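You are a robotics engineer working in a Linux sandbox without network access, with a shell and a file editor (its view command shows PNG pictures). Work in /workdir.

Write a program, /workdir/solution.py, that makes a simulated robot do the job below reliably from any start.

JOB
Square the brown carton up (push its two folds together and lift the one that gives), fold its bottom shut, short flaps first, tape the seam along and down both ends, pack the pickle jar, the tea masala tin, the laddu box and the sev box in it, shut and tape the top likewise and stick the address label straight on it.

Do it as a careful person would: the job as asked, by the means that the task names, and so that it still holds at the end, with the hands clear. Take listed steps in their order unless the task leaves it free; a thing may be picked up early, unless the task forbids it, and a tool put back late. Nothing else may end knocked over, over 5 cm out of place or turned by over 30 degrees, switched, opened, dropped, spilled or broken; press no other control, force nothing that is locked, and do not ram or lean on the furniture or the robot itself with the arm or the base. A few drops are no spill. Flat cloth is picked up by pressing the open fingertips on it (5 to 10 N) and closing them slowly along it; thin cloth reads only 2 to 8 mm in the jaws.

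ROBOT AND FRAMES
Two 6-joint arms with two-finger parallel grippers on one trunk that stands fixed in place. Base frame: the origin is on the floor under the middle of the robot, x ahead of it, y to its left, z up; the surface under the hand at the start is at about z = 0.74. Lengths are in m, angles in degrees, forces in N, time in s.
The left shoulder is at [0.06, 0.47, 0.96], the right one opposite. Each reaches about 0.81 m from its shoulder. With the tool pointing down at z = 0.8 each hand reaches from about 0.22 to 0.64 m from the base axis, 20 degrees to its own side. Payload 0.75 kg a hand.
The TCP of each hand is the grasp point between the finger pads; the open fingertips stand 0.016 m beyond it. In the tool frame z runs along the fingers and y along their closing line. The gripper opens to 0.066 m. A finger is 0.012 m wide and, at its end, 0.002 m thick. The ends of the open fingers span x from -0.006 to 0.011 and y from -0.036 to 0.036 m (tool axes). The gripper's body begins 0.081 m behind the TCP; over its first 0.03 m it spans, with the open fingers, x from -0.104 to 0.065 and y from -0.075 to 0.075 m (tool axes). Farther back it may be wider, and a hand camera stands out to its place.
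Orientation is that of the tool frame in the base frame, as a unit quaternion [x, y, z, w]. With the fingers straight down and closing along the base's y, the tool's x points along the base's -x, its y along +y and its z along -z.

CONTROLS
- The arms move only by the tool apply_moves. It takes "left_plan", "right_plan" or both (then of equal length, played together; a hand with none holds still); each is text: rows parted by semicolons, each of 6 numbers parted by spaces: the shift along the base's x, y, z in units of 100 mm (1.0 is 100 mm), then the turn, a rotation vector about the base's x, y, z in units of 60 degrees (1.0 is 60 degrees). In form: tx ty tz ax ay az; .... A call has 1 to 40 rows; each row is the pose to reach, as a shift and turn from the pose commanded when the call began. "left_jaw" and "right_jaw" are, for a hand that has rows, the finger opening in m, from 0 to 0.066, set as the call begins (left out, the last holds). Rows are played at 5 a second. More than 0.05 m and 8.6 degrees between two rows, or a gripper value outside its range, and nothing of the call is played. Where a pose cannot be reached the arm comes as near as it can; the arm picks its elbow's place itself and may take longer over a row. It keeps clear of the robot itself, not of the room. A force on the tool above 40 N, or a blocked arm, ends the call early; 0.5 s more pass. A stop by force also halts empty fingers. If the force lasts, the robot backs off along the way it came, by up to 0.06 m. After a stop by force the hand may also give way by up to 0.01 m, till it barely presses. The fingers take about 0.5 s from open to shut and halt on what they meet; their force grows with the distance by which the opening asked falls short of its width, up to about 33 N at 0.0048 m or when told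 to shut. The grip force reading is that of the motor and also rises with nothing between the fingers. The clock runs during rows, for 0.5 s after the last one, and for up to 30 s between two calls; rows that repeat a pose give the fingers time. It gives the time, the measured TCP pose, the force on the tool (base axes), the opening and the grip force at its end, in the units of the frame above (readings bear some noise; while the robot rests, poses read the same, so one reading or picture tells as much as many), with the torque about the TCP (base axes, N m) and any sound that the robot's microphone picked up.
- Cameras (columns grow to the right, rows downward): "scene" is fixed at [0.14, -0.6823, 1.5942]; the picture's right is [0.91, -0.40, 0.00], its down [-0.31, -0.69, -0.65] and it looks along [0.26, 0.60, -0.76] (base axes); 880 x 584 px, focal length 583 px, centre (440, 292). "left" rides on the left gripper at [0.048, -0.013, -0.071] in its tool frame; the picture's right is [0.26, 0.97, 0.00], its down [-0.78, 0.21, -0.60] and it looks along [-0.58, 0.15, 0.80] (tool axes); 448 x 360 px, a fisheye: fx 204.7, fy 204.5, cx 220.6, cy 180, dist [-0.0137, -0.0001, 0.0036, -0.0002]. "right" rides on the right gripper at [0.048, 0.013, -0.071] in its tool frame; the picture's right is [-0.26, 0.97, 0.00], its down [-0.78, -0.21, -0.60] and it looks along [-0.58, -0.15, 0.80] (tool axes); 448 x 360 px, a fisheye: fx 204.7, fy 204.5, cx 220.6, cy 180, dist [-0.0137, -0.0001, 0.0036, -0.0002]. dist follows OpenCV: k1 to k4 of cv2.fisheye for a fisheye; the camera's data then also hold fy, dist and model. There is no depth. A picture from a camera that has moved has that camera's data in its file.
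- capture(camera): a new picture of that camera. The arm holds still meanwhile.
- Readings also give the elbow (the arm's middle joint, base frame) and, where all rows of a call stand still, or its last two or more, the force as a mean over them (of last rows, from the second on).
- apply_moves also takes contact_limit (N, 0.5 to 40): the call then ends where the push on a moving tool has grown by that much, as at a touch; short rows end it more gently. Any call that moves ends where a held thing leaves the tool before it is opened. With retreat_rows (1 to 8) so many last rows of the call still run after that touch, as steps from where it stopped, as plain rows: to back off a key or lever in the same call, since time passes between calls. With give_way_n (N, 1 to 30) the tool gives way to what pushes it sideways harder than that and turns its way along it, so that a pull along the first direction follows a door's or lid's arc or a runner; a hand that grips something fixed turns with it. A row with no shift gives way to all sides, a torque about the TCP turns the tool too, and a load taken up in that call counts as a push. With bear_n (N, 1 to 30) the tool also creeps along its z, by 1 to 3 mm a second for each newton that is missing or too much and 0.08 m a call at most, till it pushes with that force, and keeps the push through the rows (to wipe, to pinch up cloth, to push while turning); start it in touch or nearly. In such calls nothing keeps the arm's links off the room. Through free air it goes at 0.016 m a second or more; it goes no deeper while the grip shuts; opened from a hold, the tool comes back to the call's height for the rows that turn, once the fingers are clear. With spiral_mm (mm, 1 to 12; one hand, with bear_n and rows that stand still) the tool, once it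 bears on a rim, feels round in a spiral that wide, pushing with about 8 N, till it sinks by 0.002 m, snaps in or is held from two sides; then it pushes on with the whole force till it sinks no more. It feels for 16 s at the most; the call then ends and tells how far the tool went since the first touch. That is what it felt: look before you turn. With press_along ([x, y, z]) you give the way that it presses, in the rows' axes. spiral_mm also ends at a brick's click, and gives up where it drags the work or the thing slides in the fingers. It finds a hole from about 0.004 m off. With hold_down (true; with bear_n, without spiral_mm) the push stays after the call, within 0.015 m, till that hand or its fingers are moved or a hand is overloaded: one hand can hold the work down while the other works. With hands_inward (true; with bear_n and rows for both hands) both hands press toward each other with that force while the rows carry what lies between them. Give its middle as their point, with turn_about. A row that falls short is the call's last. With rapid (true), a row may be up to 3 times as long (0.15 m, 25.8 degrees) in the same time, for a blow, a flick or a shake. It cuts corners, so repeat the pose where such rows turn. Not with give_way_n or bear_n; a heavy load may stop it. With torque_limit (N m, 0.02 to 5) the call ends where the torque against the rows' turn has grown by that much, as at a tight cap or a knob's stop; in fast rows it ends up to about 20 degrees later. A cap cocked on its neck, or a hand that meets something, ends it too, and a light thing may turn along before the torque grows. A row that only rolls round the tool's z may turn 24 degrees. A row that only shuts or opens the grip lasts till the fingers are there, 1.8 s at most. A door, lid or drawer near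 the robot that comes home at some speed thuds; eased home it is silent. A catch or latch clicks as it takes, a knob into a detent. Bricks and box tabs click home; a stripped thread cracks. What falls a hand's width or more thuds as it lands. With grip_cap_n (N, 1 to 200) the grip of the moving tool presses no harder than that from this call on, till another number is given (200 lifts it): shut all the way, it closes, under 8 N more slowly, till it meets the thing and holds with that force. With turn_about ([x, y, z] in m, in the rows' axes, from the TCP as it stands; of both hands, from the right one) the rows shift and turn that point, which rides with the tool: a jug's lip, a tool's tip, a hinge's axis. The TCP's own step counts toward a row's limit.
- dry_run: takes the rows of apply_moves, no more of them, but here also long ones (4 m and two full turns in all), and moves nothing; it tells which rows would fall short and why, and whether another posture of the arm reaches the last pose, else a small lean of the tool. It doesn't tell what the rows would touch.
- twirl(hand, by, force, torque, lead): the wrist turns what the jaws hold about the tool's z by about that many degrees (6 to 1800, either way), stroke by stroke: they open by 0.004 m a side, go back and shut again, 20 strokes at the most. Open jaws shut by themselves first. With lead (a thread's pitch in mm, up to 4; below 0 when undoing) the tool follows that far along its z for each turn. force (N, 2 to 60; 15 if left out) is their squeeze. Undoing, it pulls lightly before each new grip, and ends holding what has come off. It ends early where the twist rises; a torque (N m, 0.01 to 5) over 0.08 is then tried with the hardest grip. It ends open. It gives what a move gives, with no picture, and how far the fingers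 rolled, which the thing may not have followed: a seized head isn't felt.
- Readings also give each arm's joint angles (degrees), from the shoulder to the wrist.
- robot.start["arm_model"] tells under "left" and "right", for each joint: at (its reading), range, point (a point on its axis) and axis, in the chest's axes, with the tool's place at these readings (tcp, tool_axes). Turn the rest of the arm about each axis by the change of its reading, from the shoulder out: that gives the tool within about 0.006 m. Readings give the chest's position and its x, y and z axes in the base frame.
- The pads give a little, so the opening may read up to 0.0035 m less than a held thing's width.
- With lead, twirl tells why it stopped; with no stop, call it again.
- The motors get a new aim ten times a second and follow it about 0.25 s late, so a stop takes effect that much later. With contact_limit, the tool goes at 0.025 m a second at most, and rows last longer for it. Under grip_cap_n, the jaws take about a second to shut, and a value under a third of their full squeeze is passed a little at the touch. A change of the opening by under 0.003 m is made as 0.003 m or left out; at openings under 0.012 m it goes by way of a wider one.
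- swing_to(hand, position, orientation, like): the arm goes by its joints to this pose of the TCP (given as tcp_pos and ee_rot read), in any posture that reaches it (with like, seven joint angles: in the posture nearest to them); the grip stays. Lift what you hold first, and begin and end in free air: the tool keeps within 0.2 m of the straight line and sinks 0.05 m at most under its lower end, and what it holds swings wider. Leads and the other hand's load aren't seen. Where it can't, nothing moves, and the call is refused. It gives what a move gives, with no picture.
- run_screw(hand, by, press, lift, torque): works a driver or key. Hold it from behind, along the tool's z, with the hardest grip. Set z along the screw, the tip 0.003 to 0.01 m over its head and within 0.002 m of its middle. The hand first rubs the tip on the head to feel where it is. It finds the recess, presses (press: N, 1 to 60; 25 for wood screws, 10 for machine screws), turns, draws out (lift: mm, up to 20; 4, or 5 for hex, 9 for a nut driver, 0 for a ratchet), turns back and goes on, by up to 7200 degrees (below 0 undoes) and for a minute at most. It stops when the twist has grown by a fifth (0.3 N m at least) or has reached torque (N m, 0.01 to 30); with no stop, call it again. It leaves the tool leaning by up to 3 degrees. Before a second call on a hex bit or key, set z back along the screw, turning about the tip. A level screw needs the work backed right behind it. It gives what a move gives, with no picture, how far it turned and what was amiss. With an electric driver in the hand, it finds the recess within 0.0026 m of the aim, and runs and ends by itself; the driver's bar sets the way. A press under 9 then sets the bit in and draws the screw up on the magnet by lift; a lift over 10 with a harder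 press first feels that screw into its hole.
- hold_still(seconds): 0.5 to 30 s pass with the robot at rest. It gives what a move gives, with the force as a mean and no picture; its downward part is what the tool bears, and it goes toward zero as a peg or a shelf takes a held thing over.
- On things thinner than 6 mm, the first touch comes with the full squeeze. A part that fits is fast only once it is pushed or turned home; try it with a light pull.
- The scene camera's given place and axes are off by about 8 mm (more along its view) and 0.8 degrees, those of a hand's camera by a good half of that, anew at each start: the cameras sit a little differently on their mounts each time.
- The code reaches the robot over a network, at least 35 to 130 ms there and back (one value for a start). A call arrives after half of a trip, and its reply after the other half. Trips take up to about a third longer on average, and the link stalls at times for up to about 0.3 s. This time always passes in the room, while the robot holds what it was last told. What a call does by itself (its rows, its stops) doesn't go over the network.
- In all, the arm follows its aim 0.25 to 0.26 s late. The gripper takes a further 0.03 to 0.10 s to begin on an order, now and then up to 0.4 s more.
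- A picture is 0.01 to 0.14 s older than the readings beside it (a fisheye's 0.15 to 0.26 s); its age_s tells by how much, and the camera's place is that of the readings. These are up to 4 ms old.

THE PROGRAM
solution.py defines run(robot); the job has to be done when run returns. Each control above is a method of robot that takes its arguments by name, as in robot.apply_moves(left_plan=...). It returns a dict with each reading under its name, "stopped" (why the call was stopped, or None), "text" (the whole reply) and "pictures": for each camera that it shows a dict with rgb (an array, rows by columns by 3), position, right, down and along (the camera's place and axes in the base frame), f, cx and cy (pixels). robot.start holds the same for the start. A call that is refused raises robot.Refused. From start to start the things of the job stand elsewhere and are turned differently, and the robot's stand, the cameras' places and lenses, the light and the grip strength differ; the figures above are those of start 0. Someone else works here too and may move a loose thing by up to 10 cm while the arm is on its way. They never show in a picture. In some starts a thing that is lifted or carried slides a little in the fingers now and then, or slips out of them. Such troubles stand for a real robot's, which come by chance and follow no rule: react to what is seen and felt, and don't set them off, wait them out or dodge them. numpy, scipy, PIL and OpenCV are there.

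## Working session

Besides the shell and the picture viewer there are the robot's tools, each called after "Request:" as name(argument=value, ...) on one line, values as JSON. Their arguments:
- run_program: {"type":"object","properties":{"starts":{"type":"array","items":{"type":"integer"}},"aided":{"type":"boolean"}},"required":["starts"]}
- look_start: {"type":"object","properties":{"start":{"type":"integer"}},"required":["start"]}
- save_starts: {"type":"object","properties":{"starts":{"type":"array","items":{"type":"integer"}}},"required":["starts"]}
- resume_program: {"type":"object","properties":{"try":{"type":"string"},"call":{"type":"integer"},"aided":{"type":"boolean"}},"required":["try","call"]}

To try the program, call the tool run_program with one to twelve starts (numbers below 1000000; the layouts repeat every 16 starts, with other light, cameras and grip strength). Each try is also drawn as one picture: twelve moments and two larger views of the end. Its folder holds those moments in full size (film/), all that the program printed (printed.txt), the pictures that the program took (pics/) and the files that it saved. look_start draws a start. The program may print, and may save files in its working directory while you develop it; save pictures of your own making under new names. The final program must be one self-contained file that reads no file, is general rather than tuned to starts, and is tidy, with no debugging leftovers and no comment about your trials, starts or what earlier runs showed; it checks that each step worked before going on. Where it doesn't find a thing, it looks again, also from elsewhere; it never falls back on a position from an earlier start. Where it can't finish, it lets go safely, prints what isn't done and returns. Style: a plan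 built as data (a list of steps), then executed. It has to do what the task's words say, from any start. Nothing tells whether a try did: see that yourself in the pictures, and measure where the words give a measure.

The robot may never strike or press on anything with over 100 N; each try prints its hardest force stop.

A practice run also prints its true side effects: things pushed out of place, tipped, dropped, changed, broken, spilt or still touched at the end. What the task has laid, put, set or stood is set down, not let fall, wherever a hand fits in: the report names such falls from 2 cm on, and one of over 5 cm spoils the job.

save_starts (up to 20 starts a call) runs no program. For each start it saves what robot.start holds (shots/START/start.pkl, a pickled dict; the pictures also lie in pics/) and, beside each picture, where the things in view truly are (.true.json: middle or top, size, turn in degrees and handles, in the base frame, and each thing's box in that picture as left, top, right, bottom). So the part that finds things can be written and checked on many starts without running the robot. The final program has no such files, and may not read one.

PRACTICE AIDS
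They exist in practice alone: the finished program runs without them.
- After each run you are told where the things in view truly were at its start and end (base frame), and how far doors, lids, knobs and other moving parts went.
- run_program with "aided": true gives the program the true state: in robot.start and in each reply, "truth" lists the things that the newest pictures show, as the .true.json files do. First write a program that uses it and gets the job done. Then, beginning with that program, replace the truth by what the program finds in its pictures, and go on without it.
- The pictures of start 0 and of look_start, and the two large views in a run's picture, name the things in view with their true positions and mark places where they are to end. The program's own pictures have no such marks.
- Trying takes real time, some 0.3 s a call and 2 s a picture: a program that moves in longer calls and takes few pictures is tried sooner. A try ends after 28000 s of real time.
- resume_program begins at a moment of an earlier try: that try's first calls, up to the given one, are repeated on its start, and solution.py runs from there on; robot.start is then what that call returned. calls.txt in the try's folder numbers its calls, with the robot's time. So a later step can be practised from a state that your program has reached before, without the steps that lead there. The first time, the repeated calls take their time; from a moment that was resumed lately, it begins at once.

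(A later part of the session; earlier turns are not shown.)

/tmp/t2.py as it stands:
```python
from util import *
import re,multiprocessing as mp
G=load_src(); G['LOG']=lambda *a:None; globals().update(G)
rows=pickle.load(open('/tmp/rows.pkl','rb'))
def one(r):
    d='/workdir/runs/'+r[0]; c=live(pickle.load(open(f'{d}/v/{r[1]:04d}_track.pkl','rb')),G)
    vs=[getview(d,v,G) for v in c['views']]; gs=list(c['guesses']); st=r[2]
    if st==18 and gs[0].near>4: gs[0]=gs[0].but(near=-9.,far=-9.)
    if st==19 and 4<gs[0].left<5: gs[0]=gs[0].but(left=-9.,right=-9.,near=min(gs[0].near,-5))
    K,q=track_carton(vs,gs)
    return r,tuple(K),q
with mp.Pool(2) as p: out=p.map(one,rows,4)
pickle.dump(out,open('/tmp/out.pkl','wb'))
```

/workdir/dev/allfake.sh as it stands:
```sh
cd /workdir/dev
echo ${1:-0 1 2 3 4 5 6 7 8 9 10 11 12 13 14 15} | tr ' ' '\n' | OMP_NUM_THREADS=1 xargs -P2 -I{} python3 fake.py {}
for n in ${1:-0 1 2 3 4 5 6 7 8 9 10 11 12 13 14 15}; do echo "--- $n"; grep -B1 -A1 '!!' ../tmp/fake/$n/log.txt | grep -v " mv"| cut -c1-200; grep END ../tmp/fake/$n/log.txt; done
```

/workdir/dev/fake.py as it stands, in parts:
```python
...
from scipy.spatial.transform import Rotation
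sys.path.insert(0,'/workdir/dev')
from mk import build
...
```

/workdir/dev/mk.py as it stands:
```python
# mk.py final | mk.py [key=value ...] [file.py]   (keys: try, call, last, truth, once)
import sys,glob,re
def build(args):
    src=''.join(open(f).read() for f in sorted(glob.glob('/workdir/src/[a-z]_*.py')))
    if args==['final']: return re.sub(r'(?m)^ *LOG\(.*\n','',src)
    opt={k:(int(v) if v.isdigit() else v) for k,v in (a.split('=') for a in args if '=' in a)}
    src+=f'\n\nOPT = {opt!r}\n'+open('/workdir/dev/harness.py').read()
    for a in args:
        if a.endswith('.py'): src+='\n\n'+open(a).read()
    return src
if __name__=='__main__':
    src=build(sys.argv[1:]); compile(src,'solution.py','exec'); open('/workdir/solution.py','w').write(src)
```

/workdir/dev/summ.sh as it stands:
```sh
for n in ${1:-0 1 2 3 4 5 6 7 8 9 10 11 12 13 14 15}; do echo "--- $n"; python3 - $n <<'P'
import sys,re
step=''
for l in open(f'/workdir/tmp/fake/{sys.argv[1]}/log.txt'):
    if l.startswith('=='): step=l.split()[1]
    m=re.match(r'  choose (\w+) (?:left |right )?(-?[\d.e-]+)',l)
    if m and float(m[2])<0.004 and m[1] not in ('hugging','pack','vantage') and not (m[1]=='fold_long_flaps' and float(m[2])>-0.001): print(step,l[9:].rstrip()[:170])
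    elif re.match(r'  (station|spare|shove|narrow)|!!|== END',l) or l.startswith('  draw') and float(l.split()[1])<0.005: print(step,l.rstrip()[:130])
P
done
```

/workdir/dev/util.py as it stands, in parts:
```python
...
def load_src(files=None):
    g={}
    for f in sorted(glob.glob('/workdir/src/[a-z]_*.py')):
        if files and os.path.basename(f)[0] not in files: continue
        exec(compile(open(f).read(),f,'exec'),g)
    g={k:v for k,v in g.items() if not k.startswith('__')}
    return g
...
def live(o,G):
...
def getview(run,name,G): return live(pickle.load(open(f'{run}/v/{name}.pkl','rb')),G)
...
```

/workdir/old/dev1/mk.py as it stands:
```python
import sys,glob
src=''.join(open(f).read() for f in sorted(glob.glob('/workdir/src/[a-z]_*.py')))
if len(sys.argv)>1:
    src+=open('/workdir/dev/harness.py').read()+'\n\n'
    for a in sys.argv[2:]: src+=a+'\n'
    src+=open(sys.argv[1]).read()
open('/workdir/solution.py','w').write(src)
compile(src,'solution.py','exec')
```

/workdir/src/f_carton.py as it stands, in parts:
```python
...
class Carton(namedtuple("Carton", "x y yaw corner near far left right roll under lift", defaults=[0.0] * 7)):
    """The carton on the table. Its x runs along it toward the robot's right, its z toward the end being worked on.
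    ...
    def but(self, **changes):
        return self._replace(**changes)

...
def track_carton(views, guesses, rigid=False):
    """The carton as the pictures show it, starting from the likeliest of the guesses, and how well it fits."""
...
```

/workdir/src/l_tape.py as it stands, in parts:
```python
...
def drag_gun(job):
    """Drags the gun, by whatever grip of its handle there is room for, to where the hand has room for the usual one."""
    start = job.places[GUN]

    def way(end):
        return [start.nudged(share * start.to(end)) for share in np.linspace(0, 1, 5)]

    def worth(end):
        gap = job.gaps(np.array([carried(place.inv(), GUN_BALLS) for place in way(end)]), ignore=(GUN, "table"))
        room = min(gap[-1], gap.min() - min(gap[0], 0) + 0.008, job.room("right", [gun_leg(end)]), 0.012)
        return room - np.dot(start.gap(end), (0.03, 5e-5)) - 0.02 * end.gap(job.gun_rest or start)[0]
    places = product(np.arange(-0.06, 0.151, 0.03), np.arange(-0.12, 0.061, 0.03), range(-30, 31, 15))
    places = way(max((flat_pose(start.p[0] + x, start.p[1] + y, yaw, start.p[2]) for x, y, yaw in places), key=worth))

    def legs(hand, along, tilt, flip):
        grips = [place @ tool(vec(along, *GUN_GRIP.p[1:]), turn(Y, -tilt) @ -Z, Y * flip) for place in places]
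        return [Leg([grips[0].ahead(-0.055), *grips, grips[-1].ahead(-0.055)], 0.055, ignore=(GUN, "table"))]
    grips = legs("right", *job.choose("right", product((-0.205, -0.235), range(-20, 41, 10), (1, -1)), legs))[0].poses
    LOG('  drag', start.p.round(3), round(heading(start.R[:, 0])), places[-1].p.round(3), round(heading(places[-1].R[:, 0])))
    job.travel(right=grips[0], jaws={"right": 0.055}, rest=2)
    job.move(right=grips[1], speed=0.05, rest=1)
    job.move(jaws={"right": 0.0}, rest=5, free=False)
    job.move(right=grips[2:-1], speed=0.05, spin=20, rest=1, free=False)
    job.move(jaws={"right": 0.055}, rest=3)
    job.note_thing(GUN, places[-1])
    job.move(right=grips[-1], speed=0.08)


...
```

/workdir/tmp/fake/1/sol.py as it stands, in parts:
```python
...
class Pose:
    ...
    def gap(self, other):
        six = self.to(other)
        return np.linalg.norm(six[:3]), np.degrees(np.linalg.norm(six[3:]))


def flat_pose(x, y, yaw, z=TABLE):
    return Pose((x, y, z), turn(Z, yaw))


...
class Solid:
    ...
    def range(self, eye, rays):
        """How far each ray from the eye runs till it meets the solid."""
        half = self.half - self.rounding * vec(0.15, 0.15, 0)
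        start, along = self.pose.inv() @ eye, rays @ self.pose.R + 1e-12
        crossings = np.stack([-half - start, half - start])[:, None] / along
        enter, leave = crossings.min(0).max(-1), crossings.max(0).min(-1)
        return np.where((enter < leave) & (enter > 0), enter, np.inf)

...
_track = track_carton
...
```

View /workdir/runs/084_start45/film.png

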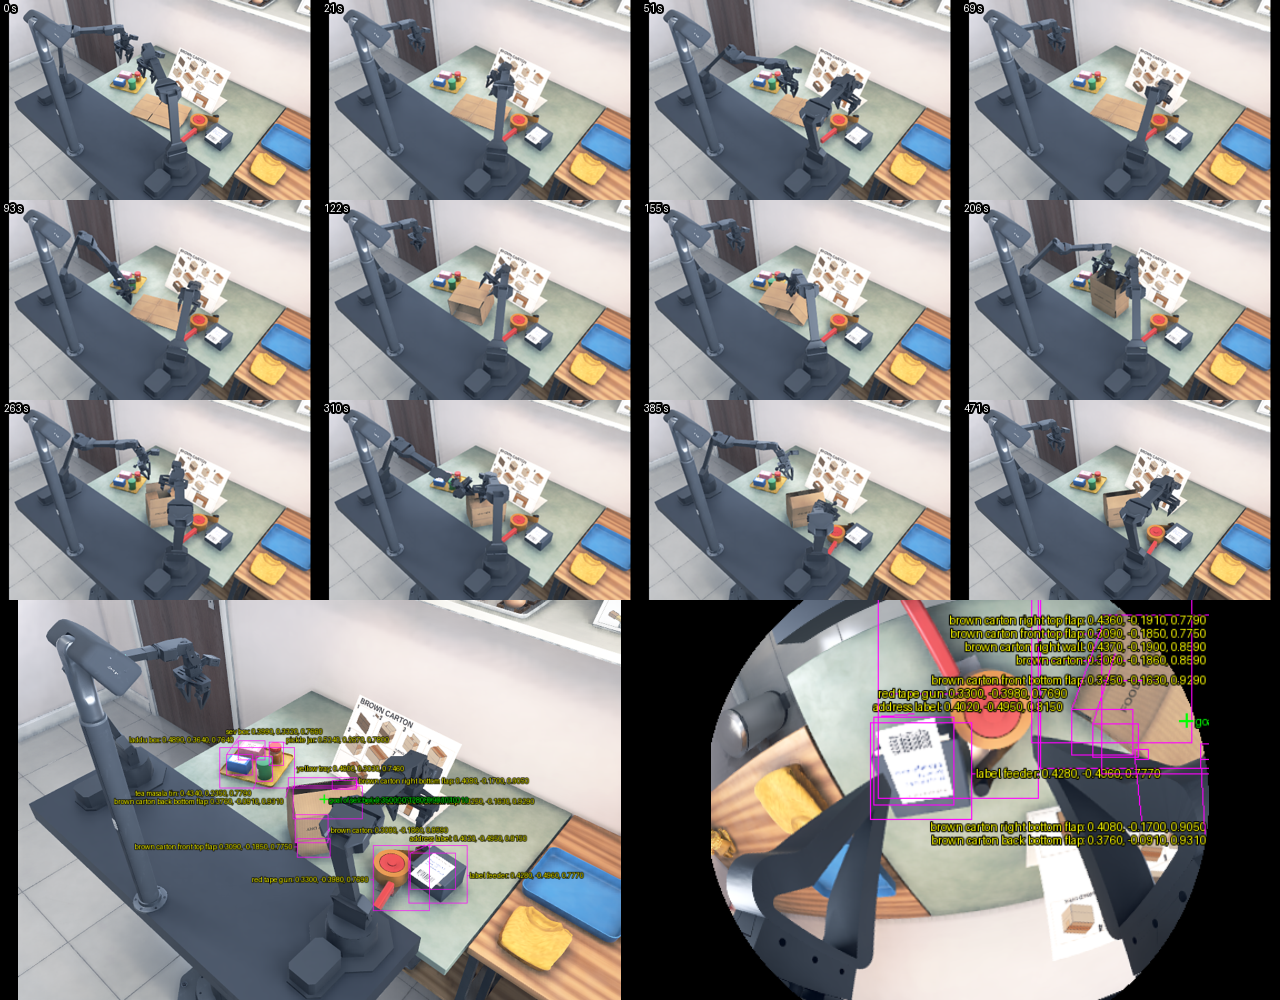

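```bash
cd /workdir; cat > /tmp/e.py <<'E'
import sys; sys.path.insert(0,'/workdir/dev'); from ed import sub
sub('l_tape.py','''    places = product(np.arange(-0.06, 0.151, 0.03), np.arange(-0.12, 0.061, 0.03), range(-30, 31, 15))
    places = way(max((flat_pose(start.p[0] + x, start.p[1] + y, yaw, start.p[2]) for x, y, yaw in places), key=worth))
''','''    ends = [flat_pose(start.p[0] + x, start.p[1] + y, yaw, start.p[2])
            for x, y, yaw in product(np.arange(-0.06, 0.151, 0.03), np.arange(-0.12, 0.061, 0.03), range(-30, 31, 15))]
    places = way(max(ends + [job.gun_rest or start], key=worth))
''')
sub('l_tape.py','- 0.02 * end.gap(job.gun_rest or start)[0]','- np.dot(end.gap(job.gun_rest or start), (0.06, 2e-4))')
E
python3 /tmp/e.py; awk '/^== 2 /,/^== 3 /' runs/084_start36/log.txt | grep -v -E 'vantage|again' | cut -c1-180 | grep -v -E 'squeeze|misses' | head -120
```

```text
== 2 square the carton up [40] sim 57 real 133
  open 0.08 [((0.0152), ((-0.032), -15, -1, 32), ''), ((-0.0019), ((-0.032), 15, -1, 11), '<2 L0@1 ball3 tape gun>')]
   mv 41 ('l', [-4, 2, 2, 1, 0, 1], [2, -2, -2]) ('r', [-4, -2, 0, -1, 0, 0], [3, 3, -2])
  track [43] (372 9 -79.4 th2.0 n0 f0 l0 r0 R90) q0.71 0.3s true (380 8 -79.4 th2.0 n0 f0 l0 r-0 R90)
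   mv 44 ('l', [3, 0, 2, 0, -1, 0], [-2, 1, 2]) ('r', [2, 0, 2, 0, -1, 0], [-2, -2, 2])
   mv 45 ('l', [0, 0, 0, 0, 0, 0], [-2, 1, 2]) ('r', [0, 1, 2, 0, 0, 0], [-3, -4, 5])
   mv 46 ('l', [0, -1, 2, 0, 0, 0], [-5, 5, 9]) ('r', [0, 1, 4, 0, 0, 0], [-4, -6, 9])
  level [(-0.0012), (0.0003)] 0.0
   mv 47 ('l', [-3, 1, -2, 0, 1, 0], [2, -1, -3]) ('r', [-2, 2, -1, 0, 0, 0], [-1, 1, -2])
   mv 48 ('l', [2, -2, 2, 0, -1, -1], [-1, 1, -1]) ('r', [1, -3, 0, 0, 0, 0], [2, 3, -2])
   mv 49 ('l', [1, 0, 0, 0, 0, 0], [-2, 2, 1]) ('r', [0, 2, 1, 0, -1, 0], [-3, -3, 1])
   mv 50 ('l', [-1, 0, -1, 0, 0, 0], [-3, 2, 2]) ('r', [0, 0, 1, 0, 0, 0], [-2, -3, 0])
   mv 51 ('l', [-1, 1, -1, 0, 0, 0], [-1, 2, 2]) ('r', [0, -1, 1, 0, 0, 0], [-2, -3, 1])
   mv 52 ('l', [-2, 2, -1, 0, 0, 0], [-3, 4, 2]) ('r', [2, -4, 0, 0, 0, 0], [-2, -6, 3])
   mv 53 ('l', [-2, 3, -2, 0, 1, 0], [-4, 8, 3]) ('r', [4, -9, -1, 0, 0, 0], [-2, -10, 4])
   mv 54 ('l', [-3, 4, -2, 0, 1, 0], [-4, 11, 2]) ('r', [6, -13, -4, -1, 1, 0], [0, -15, 3])
   mv 55 ('l', [-3, 6, -3, 1, 1, -1], [-5, 14, 8]) ('r', [8, -18, -6, -2, 1, 0], [0, -16, 0])
   mv 56 ('l', [-4, 8, -3, 1, 1, -1], [-6, 17, 7]) ('r', [10, -23, -8, -2, 1, -1], [3, -19, -1])
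   mv 57 ('l', [-4, 10, -4, 1, 1, -1], [-8, 21, 11]) ('r', [13, -28, -10, -3, 1, -1], [3, -24, -2])
   mv 58 ('l', [-2, 5, -3, 0, 1, 0], [2, 6, 7]) ('r', [10, -12, 0, -1, 0, -1], [1, -9, 2])
  opened 0.001 [0.0052 0.0023 0.0041]
   mv 59 ('l', [-1, 2, -2, 0, 1, 1], [4, -2, 3]) ('r', [4, 1, 7, 1, 0, 0], [-3, -8, 8])
   mv 60 ('l', [-2, 4, -4, 1, 1, 0], [0, 4, 0])
   mv 61 ('l', [3, 10, 1, 0, 0, 0], [1, 15, 9]) ('r', [9, -3, 8, 1, -1, -1], [-3, -12, 10])
   mv 62 ('l', [-3, 3, -5, 1, 1, 0], [3, -3, -4])
   mv 63 ('l', [3, -3, 7, -1, 0, 0], [2, 0, -2])
   mv 64 ('r', [1, 0, -3, 0, 0, 0], [-3, -3, 1])
   mv 66 ('r', [3, 0, -1, 0, 0, 0], [-1, 2, -2])
   mv 67 ('l', [-1, -1, -6, 0, 0, 0], [-2, 3, -1]) ('r', [0, 2, 1, 0, 0, 1], [0, 0, -2])
  track [69] (375 44 -82.2 th35.9 n0 f0 l0 r0 R90) q0.72 0.3s true (382 44 -81.9 th35.5 n0 f0 l0 r0 R90)
!! [69] attempt 0 Failure("the carton isn't square") [('square_up', 1626)]
   mv 71 ('l', [0, 0, 0, 0, 0, 0], [-1, 2, -1]) ('r', [0, 0, 1, 0, 0, 0], [1, 1, -2])
   mv 72 ('l', [1, 2, 0, 0, 0, 0], [0, 0, -2]) ('r', [2, -1, 0, 0, 0, 0], [0, 1, -2])
   mv 73 ('l', [-2, -3, 3, 0, 0, 0], [4, -1, 1])
   mv 74 ('r', [-2, 1, 2, 0, 0, 0], [4, 1, 1])
   mv 75 ('l', [0, 2, -1, 0, 0, 0], [-1, 2, 1]) ('r', [-2, 0, -5, 0, 0, 0], [-3, -4, 0])
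  track [77] (376 44 -82.0 th35.2 n0 f0 l0 r0 R90) q0.74 0.2s true (382 44 -81.9 th35.5 n0 f0 l0 r0 R90)
  open 0.1 [((0.0079), ((-0.032), 0, -1, 32), ''), ((0.0177), ((-0.032), 0, -1, 11), '')]
   mv 78 ('l', [-2, 3, 1, 1, 0, 1], [0, -1, 1]) ('r', [2, -2, 1, -1, 0, 0], [-3, -4, -1])
  track [80] (375 45 -81.6 th35.2 n0 f0 l0 r0 R90) q0.70 0.6s true (382 44 -81.9 th35.5 n0 f0 l0 r0 R90)
   mv 81 ('l', [2, -2, 2, 0, 0, 0], [-2, 2, 1]) ('r', [-2, -2, -1, 0, 0, 0], [0, 0, 2])
   mv 82 ('l', [0, -1, 0, 0, 0, 0], [-2, 2, 2]) ('r', [0, 3, 1, 0, 0, 0], [-2, -3, 0])
   mv 83 ('l', [-1, 1, 0, 0, 0, 0], [-2, 1, 0]) ('r', [0, -1, -1, 0, 0, 0], [-3, -4, 0])
   mv 84 ('l', [0, 1, -1, 0, 0, 0], [-2, 3, 1]) ('r', [-1, 0, -2, -1, 0, 0], [-3, -4, 1])
  opened 0.0089 [-0.002   0.0047 -0.0018]
   mv 85 ('l', [-1, 1, -2, 0, 1, 0], [4, -3, 1]) ('r', [1, 1, -2, 0, 0, 0], [-3, -4, 1])
   mv 86 ('l', [-2, 1, -2, 0, 1, 0], [1, 1, -3])
   mv 87 ('l', [-3, 3, -4, 1, 1, 0], [3, -3, -2]) ('r', [0, 0, -1, 0, 0, 0], [-2, -3, 0])
   mv 88 ('l', [-2, 1, -5, 0, 1, 0], [2, -2, -1])
   mv 89 ('l', [3, -3, 5, -1, 0, 0], [0, 0, -2])
   mv 90 ('r', [0, -1, -3, 0, 0, 0], [-3, -4, 0])
   mv 92 ('r', [2, -1, 1, 0, 0, 0], [0, 0, -2])
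   mv 93 ('l', [1, 0, -3, 0, 0, 0], [1, 2, 0]) ('r', [0, 2, 0, 0, 0, 1], [4, 4, 1])
  track [95] (378 31 -81.2 th27.8 n0 f0 l0 r0 R90) q0.71 0.4s true (385 30 -81.0 th27.5 n0 f0 l0 r0 R90)
!! [95] attempt 1 Failure("the carton isn't square") [('square_up', 1626)]
   mv 97 ('l', [0, 0, 0, 0, 0, 0], [-1, 1, 1]) ('r', [0, 0, 0, 0, 0, 0], [2, 3, 0])
   mv 98 ('l', [1, 2, -1, 0, 0, 0], [0, -1, -2]) ('r', [1, 0, 1, 0, 0, 0], [1, 0, -2])
   mv 99 ('l', [-3, 0, 4, 0, 0, 0], [2, -1, 0])
   mv 100 ('r', [-1, 1, 5, 0, 0, 0], [3, 1, 1])
   mv 101 ('l', [1, 0, -1, 0, 0, 0], [-2, 2, -1]) ('r', [-1, -1, -6, 0, 0, 0], [-3, -3, 0])
  track [103] (378 32 -81.3 th27.3 n0 f0 l0 r0 R90) q0.70 0.7s true (385 30 -81.0 th27.5 n0 f0 l0 r0 R90)
  open 0.09 [((0.0096), ((-0.032), 0, -1, 32), ''), ((0.0177), ((-0.032), 0, -1, 11), '')]
   mv 104 ('l', [-4, 3, 0, 1, 0, 0], [-1, 0, 1]) ('r', [1, -2, 1, -1, 0, 0], [-4, -3, -1])
  track [106] (378 32 -80.7 th27.3 n0 f0 l0 r0 R90) q0.73 0.5s true (385 30 -81.0 th27.5 n0 f0 l0 r0 R90)
   mv 107 ('l', [2, -1, 2, 0, 0, 0], [-2, 1, 2]) ('r', [-2, -1, 0, 0, 0, 0], [0, 1, 2])
   mv 108 ('l', [0, -2, 1, 0, 0, 0], [-2, 1, 2]) ('r', [-1, 3, 2, 0, 0, 0], [-3, -3, 1])
   mv 109 ('l', [0, 1, -2, 0, 0, 0], [-1, 2, 2]) ('r', [1, -1, -2, 0, -1, 0], [-2, -3, 1])
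   mv 110 ('l', [1, 6, -2, 1, 0, 0], [-6, 12, 10]) ('r', [4, -7, -1, -1, 0, 0], [-3, -11, 5])
  opened 0.0019 [0.0027 0.0005 0.0001]
   mv 111 ('l', [-1, 3, -2, 0, 0, 0], [3, -3, -2]) ('r', [3, 0, 5, 0, -1, -1], [-4, -8, 9])
   mv 112 ('l', [0, 2, -4, 1, 0, 0], [0, 0, -3])
   mv 113 ('l', [2, 9, -4, 1, 1, 0], [0, 10, 4]) ('r', [6, -2, 8, 0, -1, -1], [-5, -10, 12])
   mv 114 ('l', [-2, 3, -6, 1, 1, 0], [2, -3, -2])
   mv 115 ('l', [3, -2, 6, -1, 0, 0], [2, 0, 0])
   mv 116 ('r', [2, 8, 15, 2, -1, -1], [-1, 3, 11])
   mv 118 ('r', [4, -1, -1, 0, 0, 0], [0, 0, -2])
   mv 119 ('l', [0, -1, -6, 0, 0, 0], [-2, 3, -1]) ('r', [-1, 2, 0, 0, 0, 1], [2, 4, 1])
  track [121] (388 -16 -79.2 th77.2 n0 f0 l0 r0 R90) q0.65 0.4s true (394 -16 -79.5 th76.5 n0 f0 l0 r0 R90)
  corners {'left': ((-0.14528363659031268), (0, 30, 1)), 'right': ((0.01603332840229872), (12, 0, -1))}
   mv 122 ('l', [-1, -1, 4, 0, 0, 0], [3, -1, 1])
   mv 123 ('r', [0, -2, -1, 0, 2, 0], [-5, -3, -1])
   mv 124 ('r', [-2, 1, -1, 0, 0, 0], [0, 1, 1])
   mv 125 ('r', [0, 1, 3, 0, -1, 0], [-3, -5, 2])
   mv 127 ('r', [1, 1, 0, 0, 0, 0], [1, -1, -2])
   mv 128 ('l', [1, 0, -1, 0, 0, 0], [-1, 3, 0]) ('r', [2, -1, 2, -1, -1, 0], [4, 4, 1])
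  track [130] (385 -1 -79.3 th91.1 n0 f0 l0 r0 R90) q0.77 0.3s true (392 -2 -79.3 th91.0 n0 f0 l0 r0 R90)
== 3 stand it bottom up [130] sim 236 real 474
```

```bash
cd /workdir/dev; while pgrep -f /tmp/t2.py >/dev/null; do sleep 5; done; cat /tmp/t2.log; cat > /tmp/t3.py <<'E'
import pickle,numpy as np
out=pickle.load(open('/tmp/out.pkl','rb'))
def fmt(c): return '(%4.0f %4.0f %6.1f th%5.1f n%3.0f f%3.0f l%3.0f r%3.0f R%.0f)' % (c[0] * 1000, c[1] * 1000, *c[2:9])
lim=np.array((0.02,0.02,3.5,4,20,20,14,14))
def sc(a,t): return (np.abs(np.array(a[:8])-t[:8])/lim).max()
print(len(out),'bad old',sum(sc(r[4],r[5])>1 for r,K,q in out),'new',sum(sc(K,r[5])>1 for r,K,q in out),'lowq',sum(q<0.38 for r,K,q in out))
for r,K,q in out:
    if sc(K,r[5])>1: print(r[0][1:].replace('start',''),r[1],r[2],fmt(K),'q%.2f'%q,'true',fmt(r[5]),'old %.1f'%sc(r[4],r[5]))
for name,k in (('old',0),('new',1)):
    e=np.array([np.array((r[4],K)[k][:4])-r[5][:4] for r,K,q in out if sc(r[4],r[5])<1 and sc(K,r[5])<1]); print(name,(np.sqrt((e**2).mean(0))*(1000,1000,1,1)).round(2))
E
python3 /tmp/t3.py
```

```text
541 bad old 33 new 22 lowq 5
83_12 337 19 ( 565    9  -97.9 th 89.6 n-21 f 60 l-12 r-21 R0) q0.24 true ( 385    5  -89.3 th 90.7 n -8 f -2 l -8 r-10 R0) old 8.9
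83_13 347 19 ( 472    9  -90.1 th 96.2 n -9 f 54 l -3 r -9 R0) q0.29 true ( 375    6  -91.6 th 91.7 n-13 f -1 l -8 r-11 R0) old 4.6
83_3 342 19 ( 524  -51  -95.8 th 87.8 n-18 f 45 l -6 r -6 R0) q0.31 true ( 340  -26  -89.2 th 88.6 n -8 f -0 l -5 r-11 R0) old 9.2
83_8 152 6 ( 367 -134  -34.9 th 90.1 n  0 f -3 l 75 r  9 R0) q0.54 true ( 369 -130  -32.7 th 88.7 n  0 f  0 l 77 r 78 R0) old 4.5
83_8 188 7 ( 379 -134  -30.0 th 89.3 n 42 f 69 l 90 r 15 R0) q0.50 true ( 378 -132  -31.3 th 90.4 n 53 f 48 l 87 r 87 R0) old 4.5
83_8 197 7 ( 379 -138  -31.9 th 89.2 n 51 f 60 l 87 r 18 R0) q0.53 true ( 379 -133  -31.4 th 89.4 n 53 f 49 l 87 r 87 R0) old 4.9
84_32 330 19 ( 565  -25 -111.4 th 89.7 n -6 f -6 l 39 r-12 R0) q0.23 true ( 375    5  -89.9 th 90.3 n -5 f -5 l -8 r -9 R0) old 9.2
84_35 324 21 ( 345  -29  -89.1 th 88.7 n-12 f -3 l -3 r 12 R0) q0.67 true ( 337  -25  -89.5 th 89.5 n-12 f -4 l -2 r-20 R0) old 2.3
84_35 339 21 ( 345  -28  -89.3 th 88.0 n-12 f -3 l  0 r 18 R0) q0.67 true ( 337  -25  -89.5 th 89.5 n-12 f -4 l -2 r-22 R0) old 2.8
84_35 354 21 ( 345  -29  -89.2 th 88.3 n-12 f -3 l -3 r 18 R0) q0.63 true ( 337  -26  -89.5 th 89.5 n-12 f -4 l -2 r-22 R0) old 2.8
84_36 412 22 ( 365 -129  -34.3 th 90.2 n -9 f -3 l 63 r 75 R0) q0.75 true ( 369 -132  -34.9 th 90.3 n -5 f -7 l 46 r 75 R0) old 1.2
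84_38 179 8 ( 416 -151  -32.4 th 91.2 n 51 f 72 l 84 r 87 R0) q0.59 true ( 415 -138  -30.8 th 89.9 n 52 f 52 l 87 r 87 R0) old 0.7
84_38 239 8 ( 415 -150  -32.2 th 90.8 n 51 f 72 l 84 r 87 R0) q0.63 true ( 414 -138  -30.6 th 89.8 n 53 f 51 l 87 r 87 R0) old 1.0
84_38 268 8 ( 414 -151  -32.1 th 91.1 n 90 f 69 l 87 r 87 R0) q0.58 true ( 414 -139  -30.6 th 89.9 n 53 f 52 l 87 r 87 R0) old 1.9
84_41 403 21 ( 375    4  -89.7 th 89.4 n-12 f  3 l -9 r 12 R0) q0.60 true ( 372    6  -90.3 th 90.5 n-13 f -0 l -8 r-23 R0) old 2.5
84_42 325 19 ( 541  -40  -90.4 th 78.1 n-18 f  3 l 54 r -6 R0) q0.31 true ( 369  -18  -92.2 th 90.6 n -8 f -2 l -7 r-11 R0) old 8.6
84_44 353 21 ( 376    9  -89.0 th 89.5 n -9 f  0 l -9 r 15 R0) q0.71 true ( 382    5  -89.8 th 90.4 n -9 f -2 l-10 r-21 R0) old 2.6
84_44 368 21 ( 376    9  -89.0 th 89.4 n -9 f  0 l -6 r  9 R0) q0.70 true ( 382    6  -89.8 th 90.4 n -9 f -2 l -9 r-21 R0) old 2.2
84_44 383 21 ( 376    8  -88.9 th 89.0 n -9 f  0 l-12 r  9 R0) q0.70 true ( 381    6  -89.5 th 90.4 n -9 f -2 l-10 r-22 R0) old 2.2
84_44 398 21 ( 376    8  -88.9 th 89.1 n -9 f  0 l-12 r  9 R0) q0.69 true ( 381    6  -89.5 th 90.4 n -9 f -2 l-12 r-22 R0) old 2.2
84_45 222 8 ( 355 -129  -36.6 th 90.2 n 48 f 69 l 84 r 84 R0) q0.58 true ( 350 -128  -35.9 th 90.1 n 52 f 48 l 87 r 87 R0) old 4.8
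84_46 406 21 ( 387   17  -88.2 th 89.1 n 87 f  6 l -6 r -6 R0) q0.65 true ( 384   14  -88.7 th 90.5 n -7 f  2 l -3 r-20 R0) old 4.7
old [4.52 4.75 0.7  0.86]
new [4.5  4.75 0.7  0.83]
```

```bash
cd /workdir/dev; cat > /tmp/t2.py <<'E'
from util import *
import re,multiprocessing as mp
G=load_src(); G['LOG']=lambda *a:None; globals().update(G)
def fmt(c): return '(%4.0f %4.0f %6.1f th%5.1f n%3.0f f%3.0f l%3.0f r%3.0f R%.0f)' % (c[0] * 1000, c[1] * 1000, *c[2:9])
rows=pickle.load(open('/tmp/rows.pkl','rb'))
tests=[]
for r in rows:
    t=Carton(*r[5]); st=r[2]; sh=t.but(x=t.x+0.008,y=t.y-0.006,yaw=t.yaw+2,corner=90.)
    if st==19: tests.append((r,'ok19',[sh.but(left=-9.,right=-9.),sh.but(left=-45.,right=-45.)]))
    if r[0][:3]!='084': continue
    if st==5: tests.append((r,'short not folded',[sh.but(left=73.,right=73.),sh]))
    if st==21: tests.append((r,'short not folded top',[sh.but(left=57.,right=73.),sh]))
    if st in(6,22): tests.append((r,'long not folded',[sh.but(near=52.,far=50.,left=87.,right=87.)]))
    if st==10: tests.append((r,'not spread',[sh.but(left=-45.,right=-45.),sh]))
    if st==18: tests.append((r,'not raised',[sh.but(left=-9.,right=-9.),sh]))
def one(a):
    r,name,gs=a
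    d='/workdir/runs/'+r[0]; c=live(pickle.load(open(f'{d}/v/{r[1]:04d}_track.pkl','rb')),G)
    K,q=track_carton([getview(d,v,G) for v in c['views']],gs)
    return r,name,tuple(K),q
lim=np.array((0.02,0.02,3.5,4,20,20,16,16))
import collections; n=collections.Counter()
with mp.Pool(2) as p:
    for r,name,K,q in p.imap(one,[(r,nm,[tuple(g) for g in gs]) for r,nm,gs in tests] and tests):
        n[name]+=1
        if (np.abs(np.array(K[:8])-r[5][:8])/lim).max()>1 or q<0.38: print(name,r[0][1:].replace('start',''),r[1],fmt(K),'q%.2f'%q,'true',fmt(r[5]))
print(n)
E
sed -i 's/^def one(a):/def one(i):\n    a=tests[i]/; s/p.imap(one,.*:$/p.imap(one,range(len(tests))):/' /tmp/t2.py; time OMP_NUM_THREADS=1 PYTHONPATH=/workdir/dev:$PYTHONPATH python3 /tmp/t2.py
```

```text
short not folded top 84_35 324 ( 345  -28  -89.1 th 88.3 n-12 f -3 l -3 r 81 R0) q0.64 true ( 337  -25  -89.5 th 89.5 n-12 f -4 l -2 r-20 R0)
short not folded top 84_35 339 ( 345  -28  -89.3 th 88.1 n-12 f -3 l -3 r 81 R0) q0.64 true ( 337  -25  -89.5 th 89.5 n-12 f -4 l -2 r-22 R0)
short not folded top 84_35 354 ( 345  -29  -89.2 th 88.5 n-12 f -3 l -3 r 81 R0) q0.61 true ( 337  -26  -89.5 th 89.5 n-12 f -4 l -2 r-22 R0)
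short not folded top 84_35 369 ( 345  -29  -89.3 th 88.7 n-12 f -3 l -3 r 84 R0) q0.64 true ( 337  -26  -89.5 th 89.5 n-12 f -4 l -2 r-22 R0)
long not folded 84_36 412 ( 365 -129  -34.3 th 90.2 n -9 f -3 l 66 r 81 R0) q0.74 true ( 369 -132  -34.9 th 90.3 n -5 f -7 l 46 r 75 R0)
short not folded top 84_41 403 ( 375    3  -89.7 th 89.3 n-12 f  3 l 54 r 78 R0) q0.52 true ( 372    6  -90.3 th 90.5 n-13 f -0 l -8 r-23 R0)
short not folded top 84_41 418 ( 375    4  -89.9 th 89.7 n-12 f  3 l 39 r 78 R0) q0.54 true ( 372    6  -90.3 th 90.5 n-13 f -0 l -8 r-23 R0)
short not folded top 84_44 353 ( 376    8  -89.0 th 89.4 n -9 f  0 l 54 r 81 R0) q0.61 true ( 382    5  -89.8 th 90.4 n -9 f -2 l-10 r-21 R0)
short not folded top 84_44 368 ( 377    9  -89.2 th 89.6 n -9 f  3 l 54 r 81 R0) q0.61 true ( 382    6  -89.8 th 90.4 n -9 f -2 l -9 r-21 R0)
short not folded top 84_44 383 ( 376    8  -88.7 th 89.3 n -9 f  0 l 57 r 81 R0) q0.61 true ( 381    6  -89.5 th 90.4 n -9 f -2 l-10 r-22 R0)
short not folded top 84_44 398 ( 377    7  -88.7 th 89.1 n-12 f  3 l 57 r 81 R0) q0.55 true ( 381    6  -89.5 th 90.4 n -9 f -2 l-12 r-22 R0)
short not folded top 84_46 406 ( 387   18  -88.1 th 88.4 n -9 f  6 l -3 r 84 R0) q0.63 true ( 384   14  -88.7 th 90.5 n -7 f  2 l -3 r-20 R0)
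Counter({'ok19': 26, 'long not folded': 21, 'short not folded top': 20, 'short not folded': 12, 'not spread': 10, 'not raised': 10})
real	2m6.612s
user	4m9.396s
sys	0m0.401s
```

```bash
cd /workdir; python3 dev/mk.py; bash dev/allfake.sh "6 13" 2>&1 | tail -8 | cut -c1-200; bash dev/summ.sh 2>&1 | tail -5 | cut -c1-200; python3 dev/mk.py
```

```text
--- 6
== END [418] sim 793 real 114
--- 13
== END [388] sim 734 real 111
4   station [  0.33   -0.145 -35.   ] 0.0184 rough 0.0205 lift 0.021
5   station [  0.33   -0.145 -35.   ] 0.0184 rough 0.0205 lift 0.021
9   shove (376 -79 -35.0 th90.0 n90 f90 l90 r90 R0) 0.0076
20   station [  0.36  -0.13 -35.  ] 0.0129 rough 0.0129 lift 0.0129
END == END [383] sim 717 real 74
```

Request:
run_program(starts=[38,44,45,33,40,43,47,48,49,52,58,61], aided=true)

```text
start 38: the program ran to its end; ended at 1094 s after 464 calls; force stops 0; side effects: none; picture: runs/085_start38/film.png
truly, at the start (base frame, m): brown carton middle [0.459, 0.052, 0.742], turned -99.0 degrees; pickle jar middle [0.489, 0.381, 0.78], turned 59.0 degrees; brown carton inside top [0.417, 0.058, 0.813], turned -99.0 degrees; tea masala tin middle [0.549, 0.456, 0.779], turned 45.0 degrees; laddu box middle [0.57, 0.317, 0.764], turned 54.0 degrees; sev box middle [0.63, 0.392, 0.766], turned 54.0 degrees; address label middle [0.452, -0.461, 0.815], turned -85.0 degrees; brown carton back bottom flap middle [0.355, -0.074, 0.751], turned to 0.0 degrees (shut 90.0, open 0.0); brown carton back wall middle [0.438, -0.086, 0.751], turned to 178.0 degrees (shut 90.0, open 0.0); brown carton front bottom flap middle [0.376, 0.064, 0.742], turned to 0.0 degrees (shut 90.0, open 0.0); brown carton back top flap middle [0.521, -0.099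, 0.751], turned to 0.0 degrees (shut 90.0, open 0.0); brown carton left bottom flap middle [0.385, 0.099, 0.748], turned to 0.0 degrees (shut 90.0, open 0.0); brown carton left wall middle [0.464, 0.087, 0.748], turned to 2.0 degrees (shut 90.0, open 0.0); brown carton front top flap middle [0.542, 0.039, 0.742], turned to 0.0 degrees (shut 90.0, open 0.0); brown carton left top flap middle [0.543, 0.075, 0.748], turned to 0.0 degrees (shut 90.0, open 0.0); red tape gun middle [0.498, -0.28, 0.769], turned -3.0 degrees
truly, at the end (base frame, m): brown carton middle [0.508, -0.05, 0.79], turned -53.0 degrees; address label middle [0.442, -0.115, 0.84], turned 39.0 degrees; label feeder middle [0.477, -0.459, 0.777], turned -85.0 degrees; red tape gun middle [0.501, -0.28, 0.769], turned -3.0 degrees; brown carton back top flap middle [0.422, -0.115, 0.838], turned to 89.6 degrees (shut 90.0, open 0.0); brown carton back wall middle [0.394, -0.136, 0.79], turned to 89.9 degrees (shut 90.0, open 0.0); brown carton right wall middle [0.515, -0.178, 0.79], turned to 90.1 degrees (shut 90.0, open 0.0); yellow tray middle [0.562, 0.384, 0.746], turned 51.0 degrees; brown carton front top flap middle [0.48, -0.072, 0.838], turned to 90.2 degrees (shut 90.0, open 0.0); brown carton left top flap middle [0.408, -0.037, 0.834], turned to 89.9 degrees (shut 90.0, open 0.0)
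truly, parts that move: brown carton back bottom flap turns from 90 (shut) to 0 (open) degrees: 0 at the start, 0 to 90.3 on the way, 90 at the end; brown carton back wall turns from 90 (shut) to 0 (open) degrees: 178 at the start, 45 to 178 on the way, 89.9 at the end; brown carton front bottom flap turns from 90 (shut) to 0 (open) degrees: 0 at the start, 0 to 90.3 on the way, 90 at the end; brown carton back top flap turns from 90 (shut) to 0 (open) degrees: 0 at the start, -80.3 to 90.3 on the way, 89.6 at the end; brown carton left bottom flap turns from 90 (shut) to 0 (open) degrees: 0 at the start, -1.1 to 102.9 on the way, 89.7 at the end; brown carton left wall turns from 90 (shut) to 0 (open) degrees: 2 at the start, 2 to 135 on the way, 90.1 at the end; brown carton front top flap turns from 90 (shut) to 0 (open) degrees: 0 at the start, -84.2 to 90.3 on the way, 90.2 at the end; brown carton left top flap turns from 90 (shut) to 0 (open) degrees: 0 at the start, -85.2 to 94.1 on the way, 89.9 at the end

start 44: the program ran to its end; ended at 1124 s after 473 calls; force stops 0; side effects: none; picture: runs/085_start44/film.png
truly, at the start (base frame, m): pickle jar middle [0.468, 0.466, 0.78], turned -11.0 degrees; brown carton inside top [0.39, 0.121, 0.813], turned -83.0 degrees; tea masala tin middle [0.559, 0.435, 0.779], turned -25.0 degrees; laddu box middle [0.434, 0.369, 0.764], turned -16.0 degrees; sev box middle [0.525, 0.337, 0.766], turned -16.0 degrees; address label middle [0.38, -0.349, 0.815], turned -88.0 degrees; brown carton back bottom flap middle [0.364, -0.023, 0.751], turned to 0.0 degrees (shut 90.0, open 0.0); brown carton right bottom flap middle [0.372, -0.057, 0.744], turned to -0.0 degrees (shut 90.0, open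 0.0); brown carton front bottom flap middle [0.348, 0.116, 0.742], turned to 0.0 degrees (shut 90.0, open 0.0); brown carton left bottom flap middle [0.348, 0.152, 0.748], turned to 0.0 degrees (shut 90.0, open 0.0); brown carton back wall middle [0.448, -0.013, 0.751], turned to 178.0 degrees (shut 90.0, open 0.0); brown carton left wall middle [0.428, 0.161, 0.748], turned to 2.0 degrees (shut 90.0, open 0.0); brown carton back top flap middle [0.531, -0.004, 0.751], turned to 0.0 degrees (shut 90.0, open 0.0); brown carton front top flap middle [0.515, 0.135, 0.742], turned to 0.0 degrees (shut 90.0, open 0.0); red tape gun middle [0.447, -0.187, 0.769], turned 0.0 degrees; brown carton left top flap middle [0.507, 0.17, 0.748], turned to 0.0 degrees (shut 90.0, open 0.0)
truly, at the end (base frame, m): brown carton middle [0.442, 0.053, 0.79], turned -10.0 degrees; address label middle [0.432, -0.04, 0.84], turned -100.0 degrees; label feeder middle [0.406, -0.348, 0.777], turned -88.0 degrees; yellow tray middle [0.495, 0.399, 0.746], turned -19.0 degrees; folded yellow t-shirt middle [0.483, -0.659, 0.77], turned -89.0 degrees; red tape gun middle [0.447, -0.187, 0.769], turned 1.0 degrees; folded yellow t-shirt middle [0.487, -0.655, 0.75], turned -91.0 degrees; brown carton back wall middle [0.417, -0.088, 0.79], turned to 89.3 degrees (shut 90.0, open 0.0); brown carton back top flap middle [0.423, -0.053, 0.838], turned to 90.1 degrees (shut 90.0, open 0.0)
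truly, parts that move: brown carton back bottom flap turns from 90 (shut) to 0 (open) degrees: 0 at the start, -1.5 to 90.3 on the way, 90 at the end; brown carton right bottom flap turns from 90 (shut) to 0 (open) degrees: -0 at the start, -1.7 to 127.6 on the way, 89.7 at the end; brown carton front bottom flap turns from 90 (shut) to 0 (open) degrees: 0 at the start, -2.6 to 90.3 on the way, 90 at the end; brown carton left bottom flap turns from 90 (shut) to 0 (open) degrees: 0 at the start, 0 to 132.2 on the way, 89.7 at the end; brown carton back wall turns from 90 (shut) to 0 (open) degrees: 178 at the start, 45 to 178 on the way, 89.3 at the end; brown carton left wall turns from 90 (shut) to 0 (open) degrees: 2 at the start, 2 to 135 on the way, 90.7 at the end; brown carton back top flap turns from 90 (shut) to 0 (open) degrees: 0 at the start, -80.4 to 90.3 on the way, 90.1 at the end; brown carton front top flap turns from 90 (shut) to 0 (open) degrees: 0 at the start, -77.3 to 90.3 on the way, 90.2 at the end

start 45: the program ran to its end; ended at 1004 s after 437 calls; force stops 0; side effects: none; picture: runs/085_start45/film.png
truly, at the start (base frame, m): brown carton middle [0.37, -0.014, 0.742], turned -75.0 degrees; pickle jar middle [0.524, 0.267, 0.78], turned -152.0 degrees; brown carton inside top [0.329, -0.025, 0.813], turned -75.0 degrees; tea masala tin middle [0.434, 0.235, 0.779], turned -166.0 degrees; laddu box middle [0.489, 0.364, 0.764], turned -157.0 degrees; sev box middle [0.399, 0.332, 0.766], turned -157.0 degrees; address label middle [0.402, -0.495, 0.815], turned -94.0 degrees; yellow tray middle [0.46, 0.303, 0.746], turned -160.0 degrees; brown carton front bottom flap middle [0.289, -0.036, 0.742],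 turned to 0.0 degrees (shut 90.0, open 0.0); brown carton left bottom flap middle [0.284, -0.001, 0.748], turned to 0.0 degrees (shut 90.0, open 0.0); brown carton left top flap middle [0.438, 0.04, 0.748], turned to 0.0 degrees (shut 90.0, open 0.0); brown carton back bottom flap middle [0.325, -0.171, 0.751], turned to 0.0 degrees (shut 90.0, open 0.0); brown carton left wall middle [0.361, 0.02, 0.748], turned to 2.0 degrees (shut 90.0, open 0.0); brown carton back wall middle [0.406, -0.149, 0.751], turned to 178.0 degrees (shut 90.0, open 0.0); brown carton right bottom flap middle [0.338, -0.204, 0.744], turned to -0.0 degrees (shut 90.0, open 0.0); brown carton front top flap middle [0.451, 0.007, 0.742], turned to 0.0 degrees (shut 90.0, open 0.0)
truly, at the end (base frame, m): brown carton middle [0.398, -0.073, 0.79], turned -35.0 degrees; address label middle [0.375, -0.115, 0.84], turned 55.0 degrees; label feeder middle [0.427, -0.497, 0.777], turned -94.0 degrees; red tape gun middle [0.424, -0.348, 0.769], turned -11.0 degrees; brown carton back top flap middle [0.338, -0.162, 0.838], turned to 89.8 degrees (shut 90.0, open 0.0); brown carton right top flap middle [0.416, -0.173, 0.834], turned to 90.0 degrees (shut 90.0, open 0.0); brown carton back wall middle [0.318, -0.192, 0.79], turned to 90.7 degrees (shut 90.0, open 0.0); yellow tray middle [0.46, 0.303, 0.746], turned -160.0 degrees; brown carton right wall middle [0.446, -0.193, 0.79], turned to 89.3 degrees (shut 90.0, open 0.0); brown carton front top flap middle [0.378, -0.102, 0.838], turned to 90.3 degrees (shut 90.0, open 0.0); brown carton left top flap middle [0.3, -0.091, 0.834], turned to 89.9 degrees (shut 90.0, open 0.0); brown carton left wall middle [0.27, -0.071, 0.79], turned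 to 89.3 degrees (shut 90.0, open 0.0)
truly, parts that move: brown carton front bottom flap turns from 90 (shut) to 0 (open) degrees: 0 at the start, -2.1 to 90.3 on the way, 90 at the end; brown carton left bottom flap turns from 90 (shut) to 0 (open) degrees: 0 at the start, 0 to 131.7 on the way, 89.7 at the end; brown carton left top flap turns from 90 (shut) to 0 (open) degrees: 0 at the start, -85.1 to 101 on the way, 89.9 at the end; brown carton back bottom flap turns from 90 (shut) to 0 (open) degrees: 0 at the start, -0.2 to 90.3 on the way, 90 at the end; brown carton left wall turns from 90 (shut) to 0 (open) degrees: 2 at the start, 2 to 135 on the way, 89.3 at the end; brown carton back wall turns from 90 (shut) to 0 (open) degrees: 178 at the start, 45 to 178 on the way, 90.7 at the end; brown carton right bottom flap turns from 90 (shut) to 0 (open) degrees: -0 at the start, -2.4 to 126.3 on the way, 89.7 at the end; brown carton front top flap turns from 90 (shut) to 0 (open) degrees: 0 at the start, -81.1 to 90.3 on the way, 90.3 at the end

start 33: the program ran to its end; ended at 1118 s after 490 calls; force stops 0; side effects: none; picture: runs/085_start33/film.png
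truly, at the start (base frame, m): brown carton middle [0.426, 0.051, 0.742], turned -91.0 degrees; pickle jar middle [0.53, 0.464, 0.78], turned -54.0 degrees; brown carton inside top [0.384, 0.051, 0.813], turned -91.0 degrees; tea masala tin middle [0.576, 0.379, 0.779], turned -68.0 degrees; laddu box middle [0.44, 0.415, 0.764], turned -59.0 degrees; sev box middle [0.485, 0.33, 0.766], turned -59.0 degrees; address label middle [0.382, -0.46, 0.815], turned -82.0 degrees; brown carton back bottom flap middle [0.34, -0.088, 0.751], turned to 0.0 degrees (shut 90.0, open 0.0); brown carton back wall middle [0.424, -0.089, 0.751], turned to 178.0 degrees (shut 90.0, open 0.0); brown carton front bottom flap middle [0.343, 0.052, 0.742], turned to 0.0 degrees (shut 90.0, open 0.0); brown carton left bottom flap middle [0.347, 0.087, 0.748], turned to 0.0 degrees (shut 90.0, open 0.0); brown carton left wall middle [0.427, 0.086, 0.748], turned to 2.0 degrees (shut 90.0, open 0.0); brown carton back top flap middle [0.508, -0.091, 0.751], turned to 0.0 degrees (shut 90.0, open 0.0); brown carton front top flap middle [0.51, 0.049, 0.742], turned to 0.0 degrees (shut 90.0, open 0.0); brown carton left top flap middle [0.507, 0.084, 0.748], turned to 0.0 degrees (shut 90.0, open 0.0); yellow tray middle [0.505, 0.395, 0.746], turned -62.0 degrees
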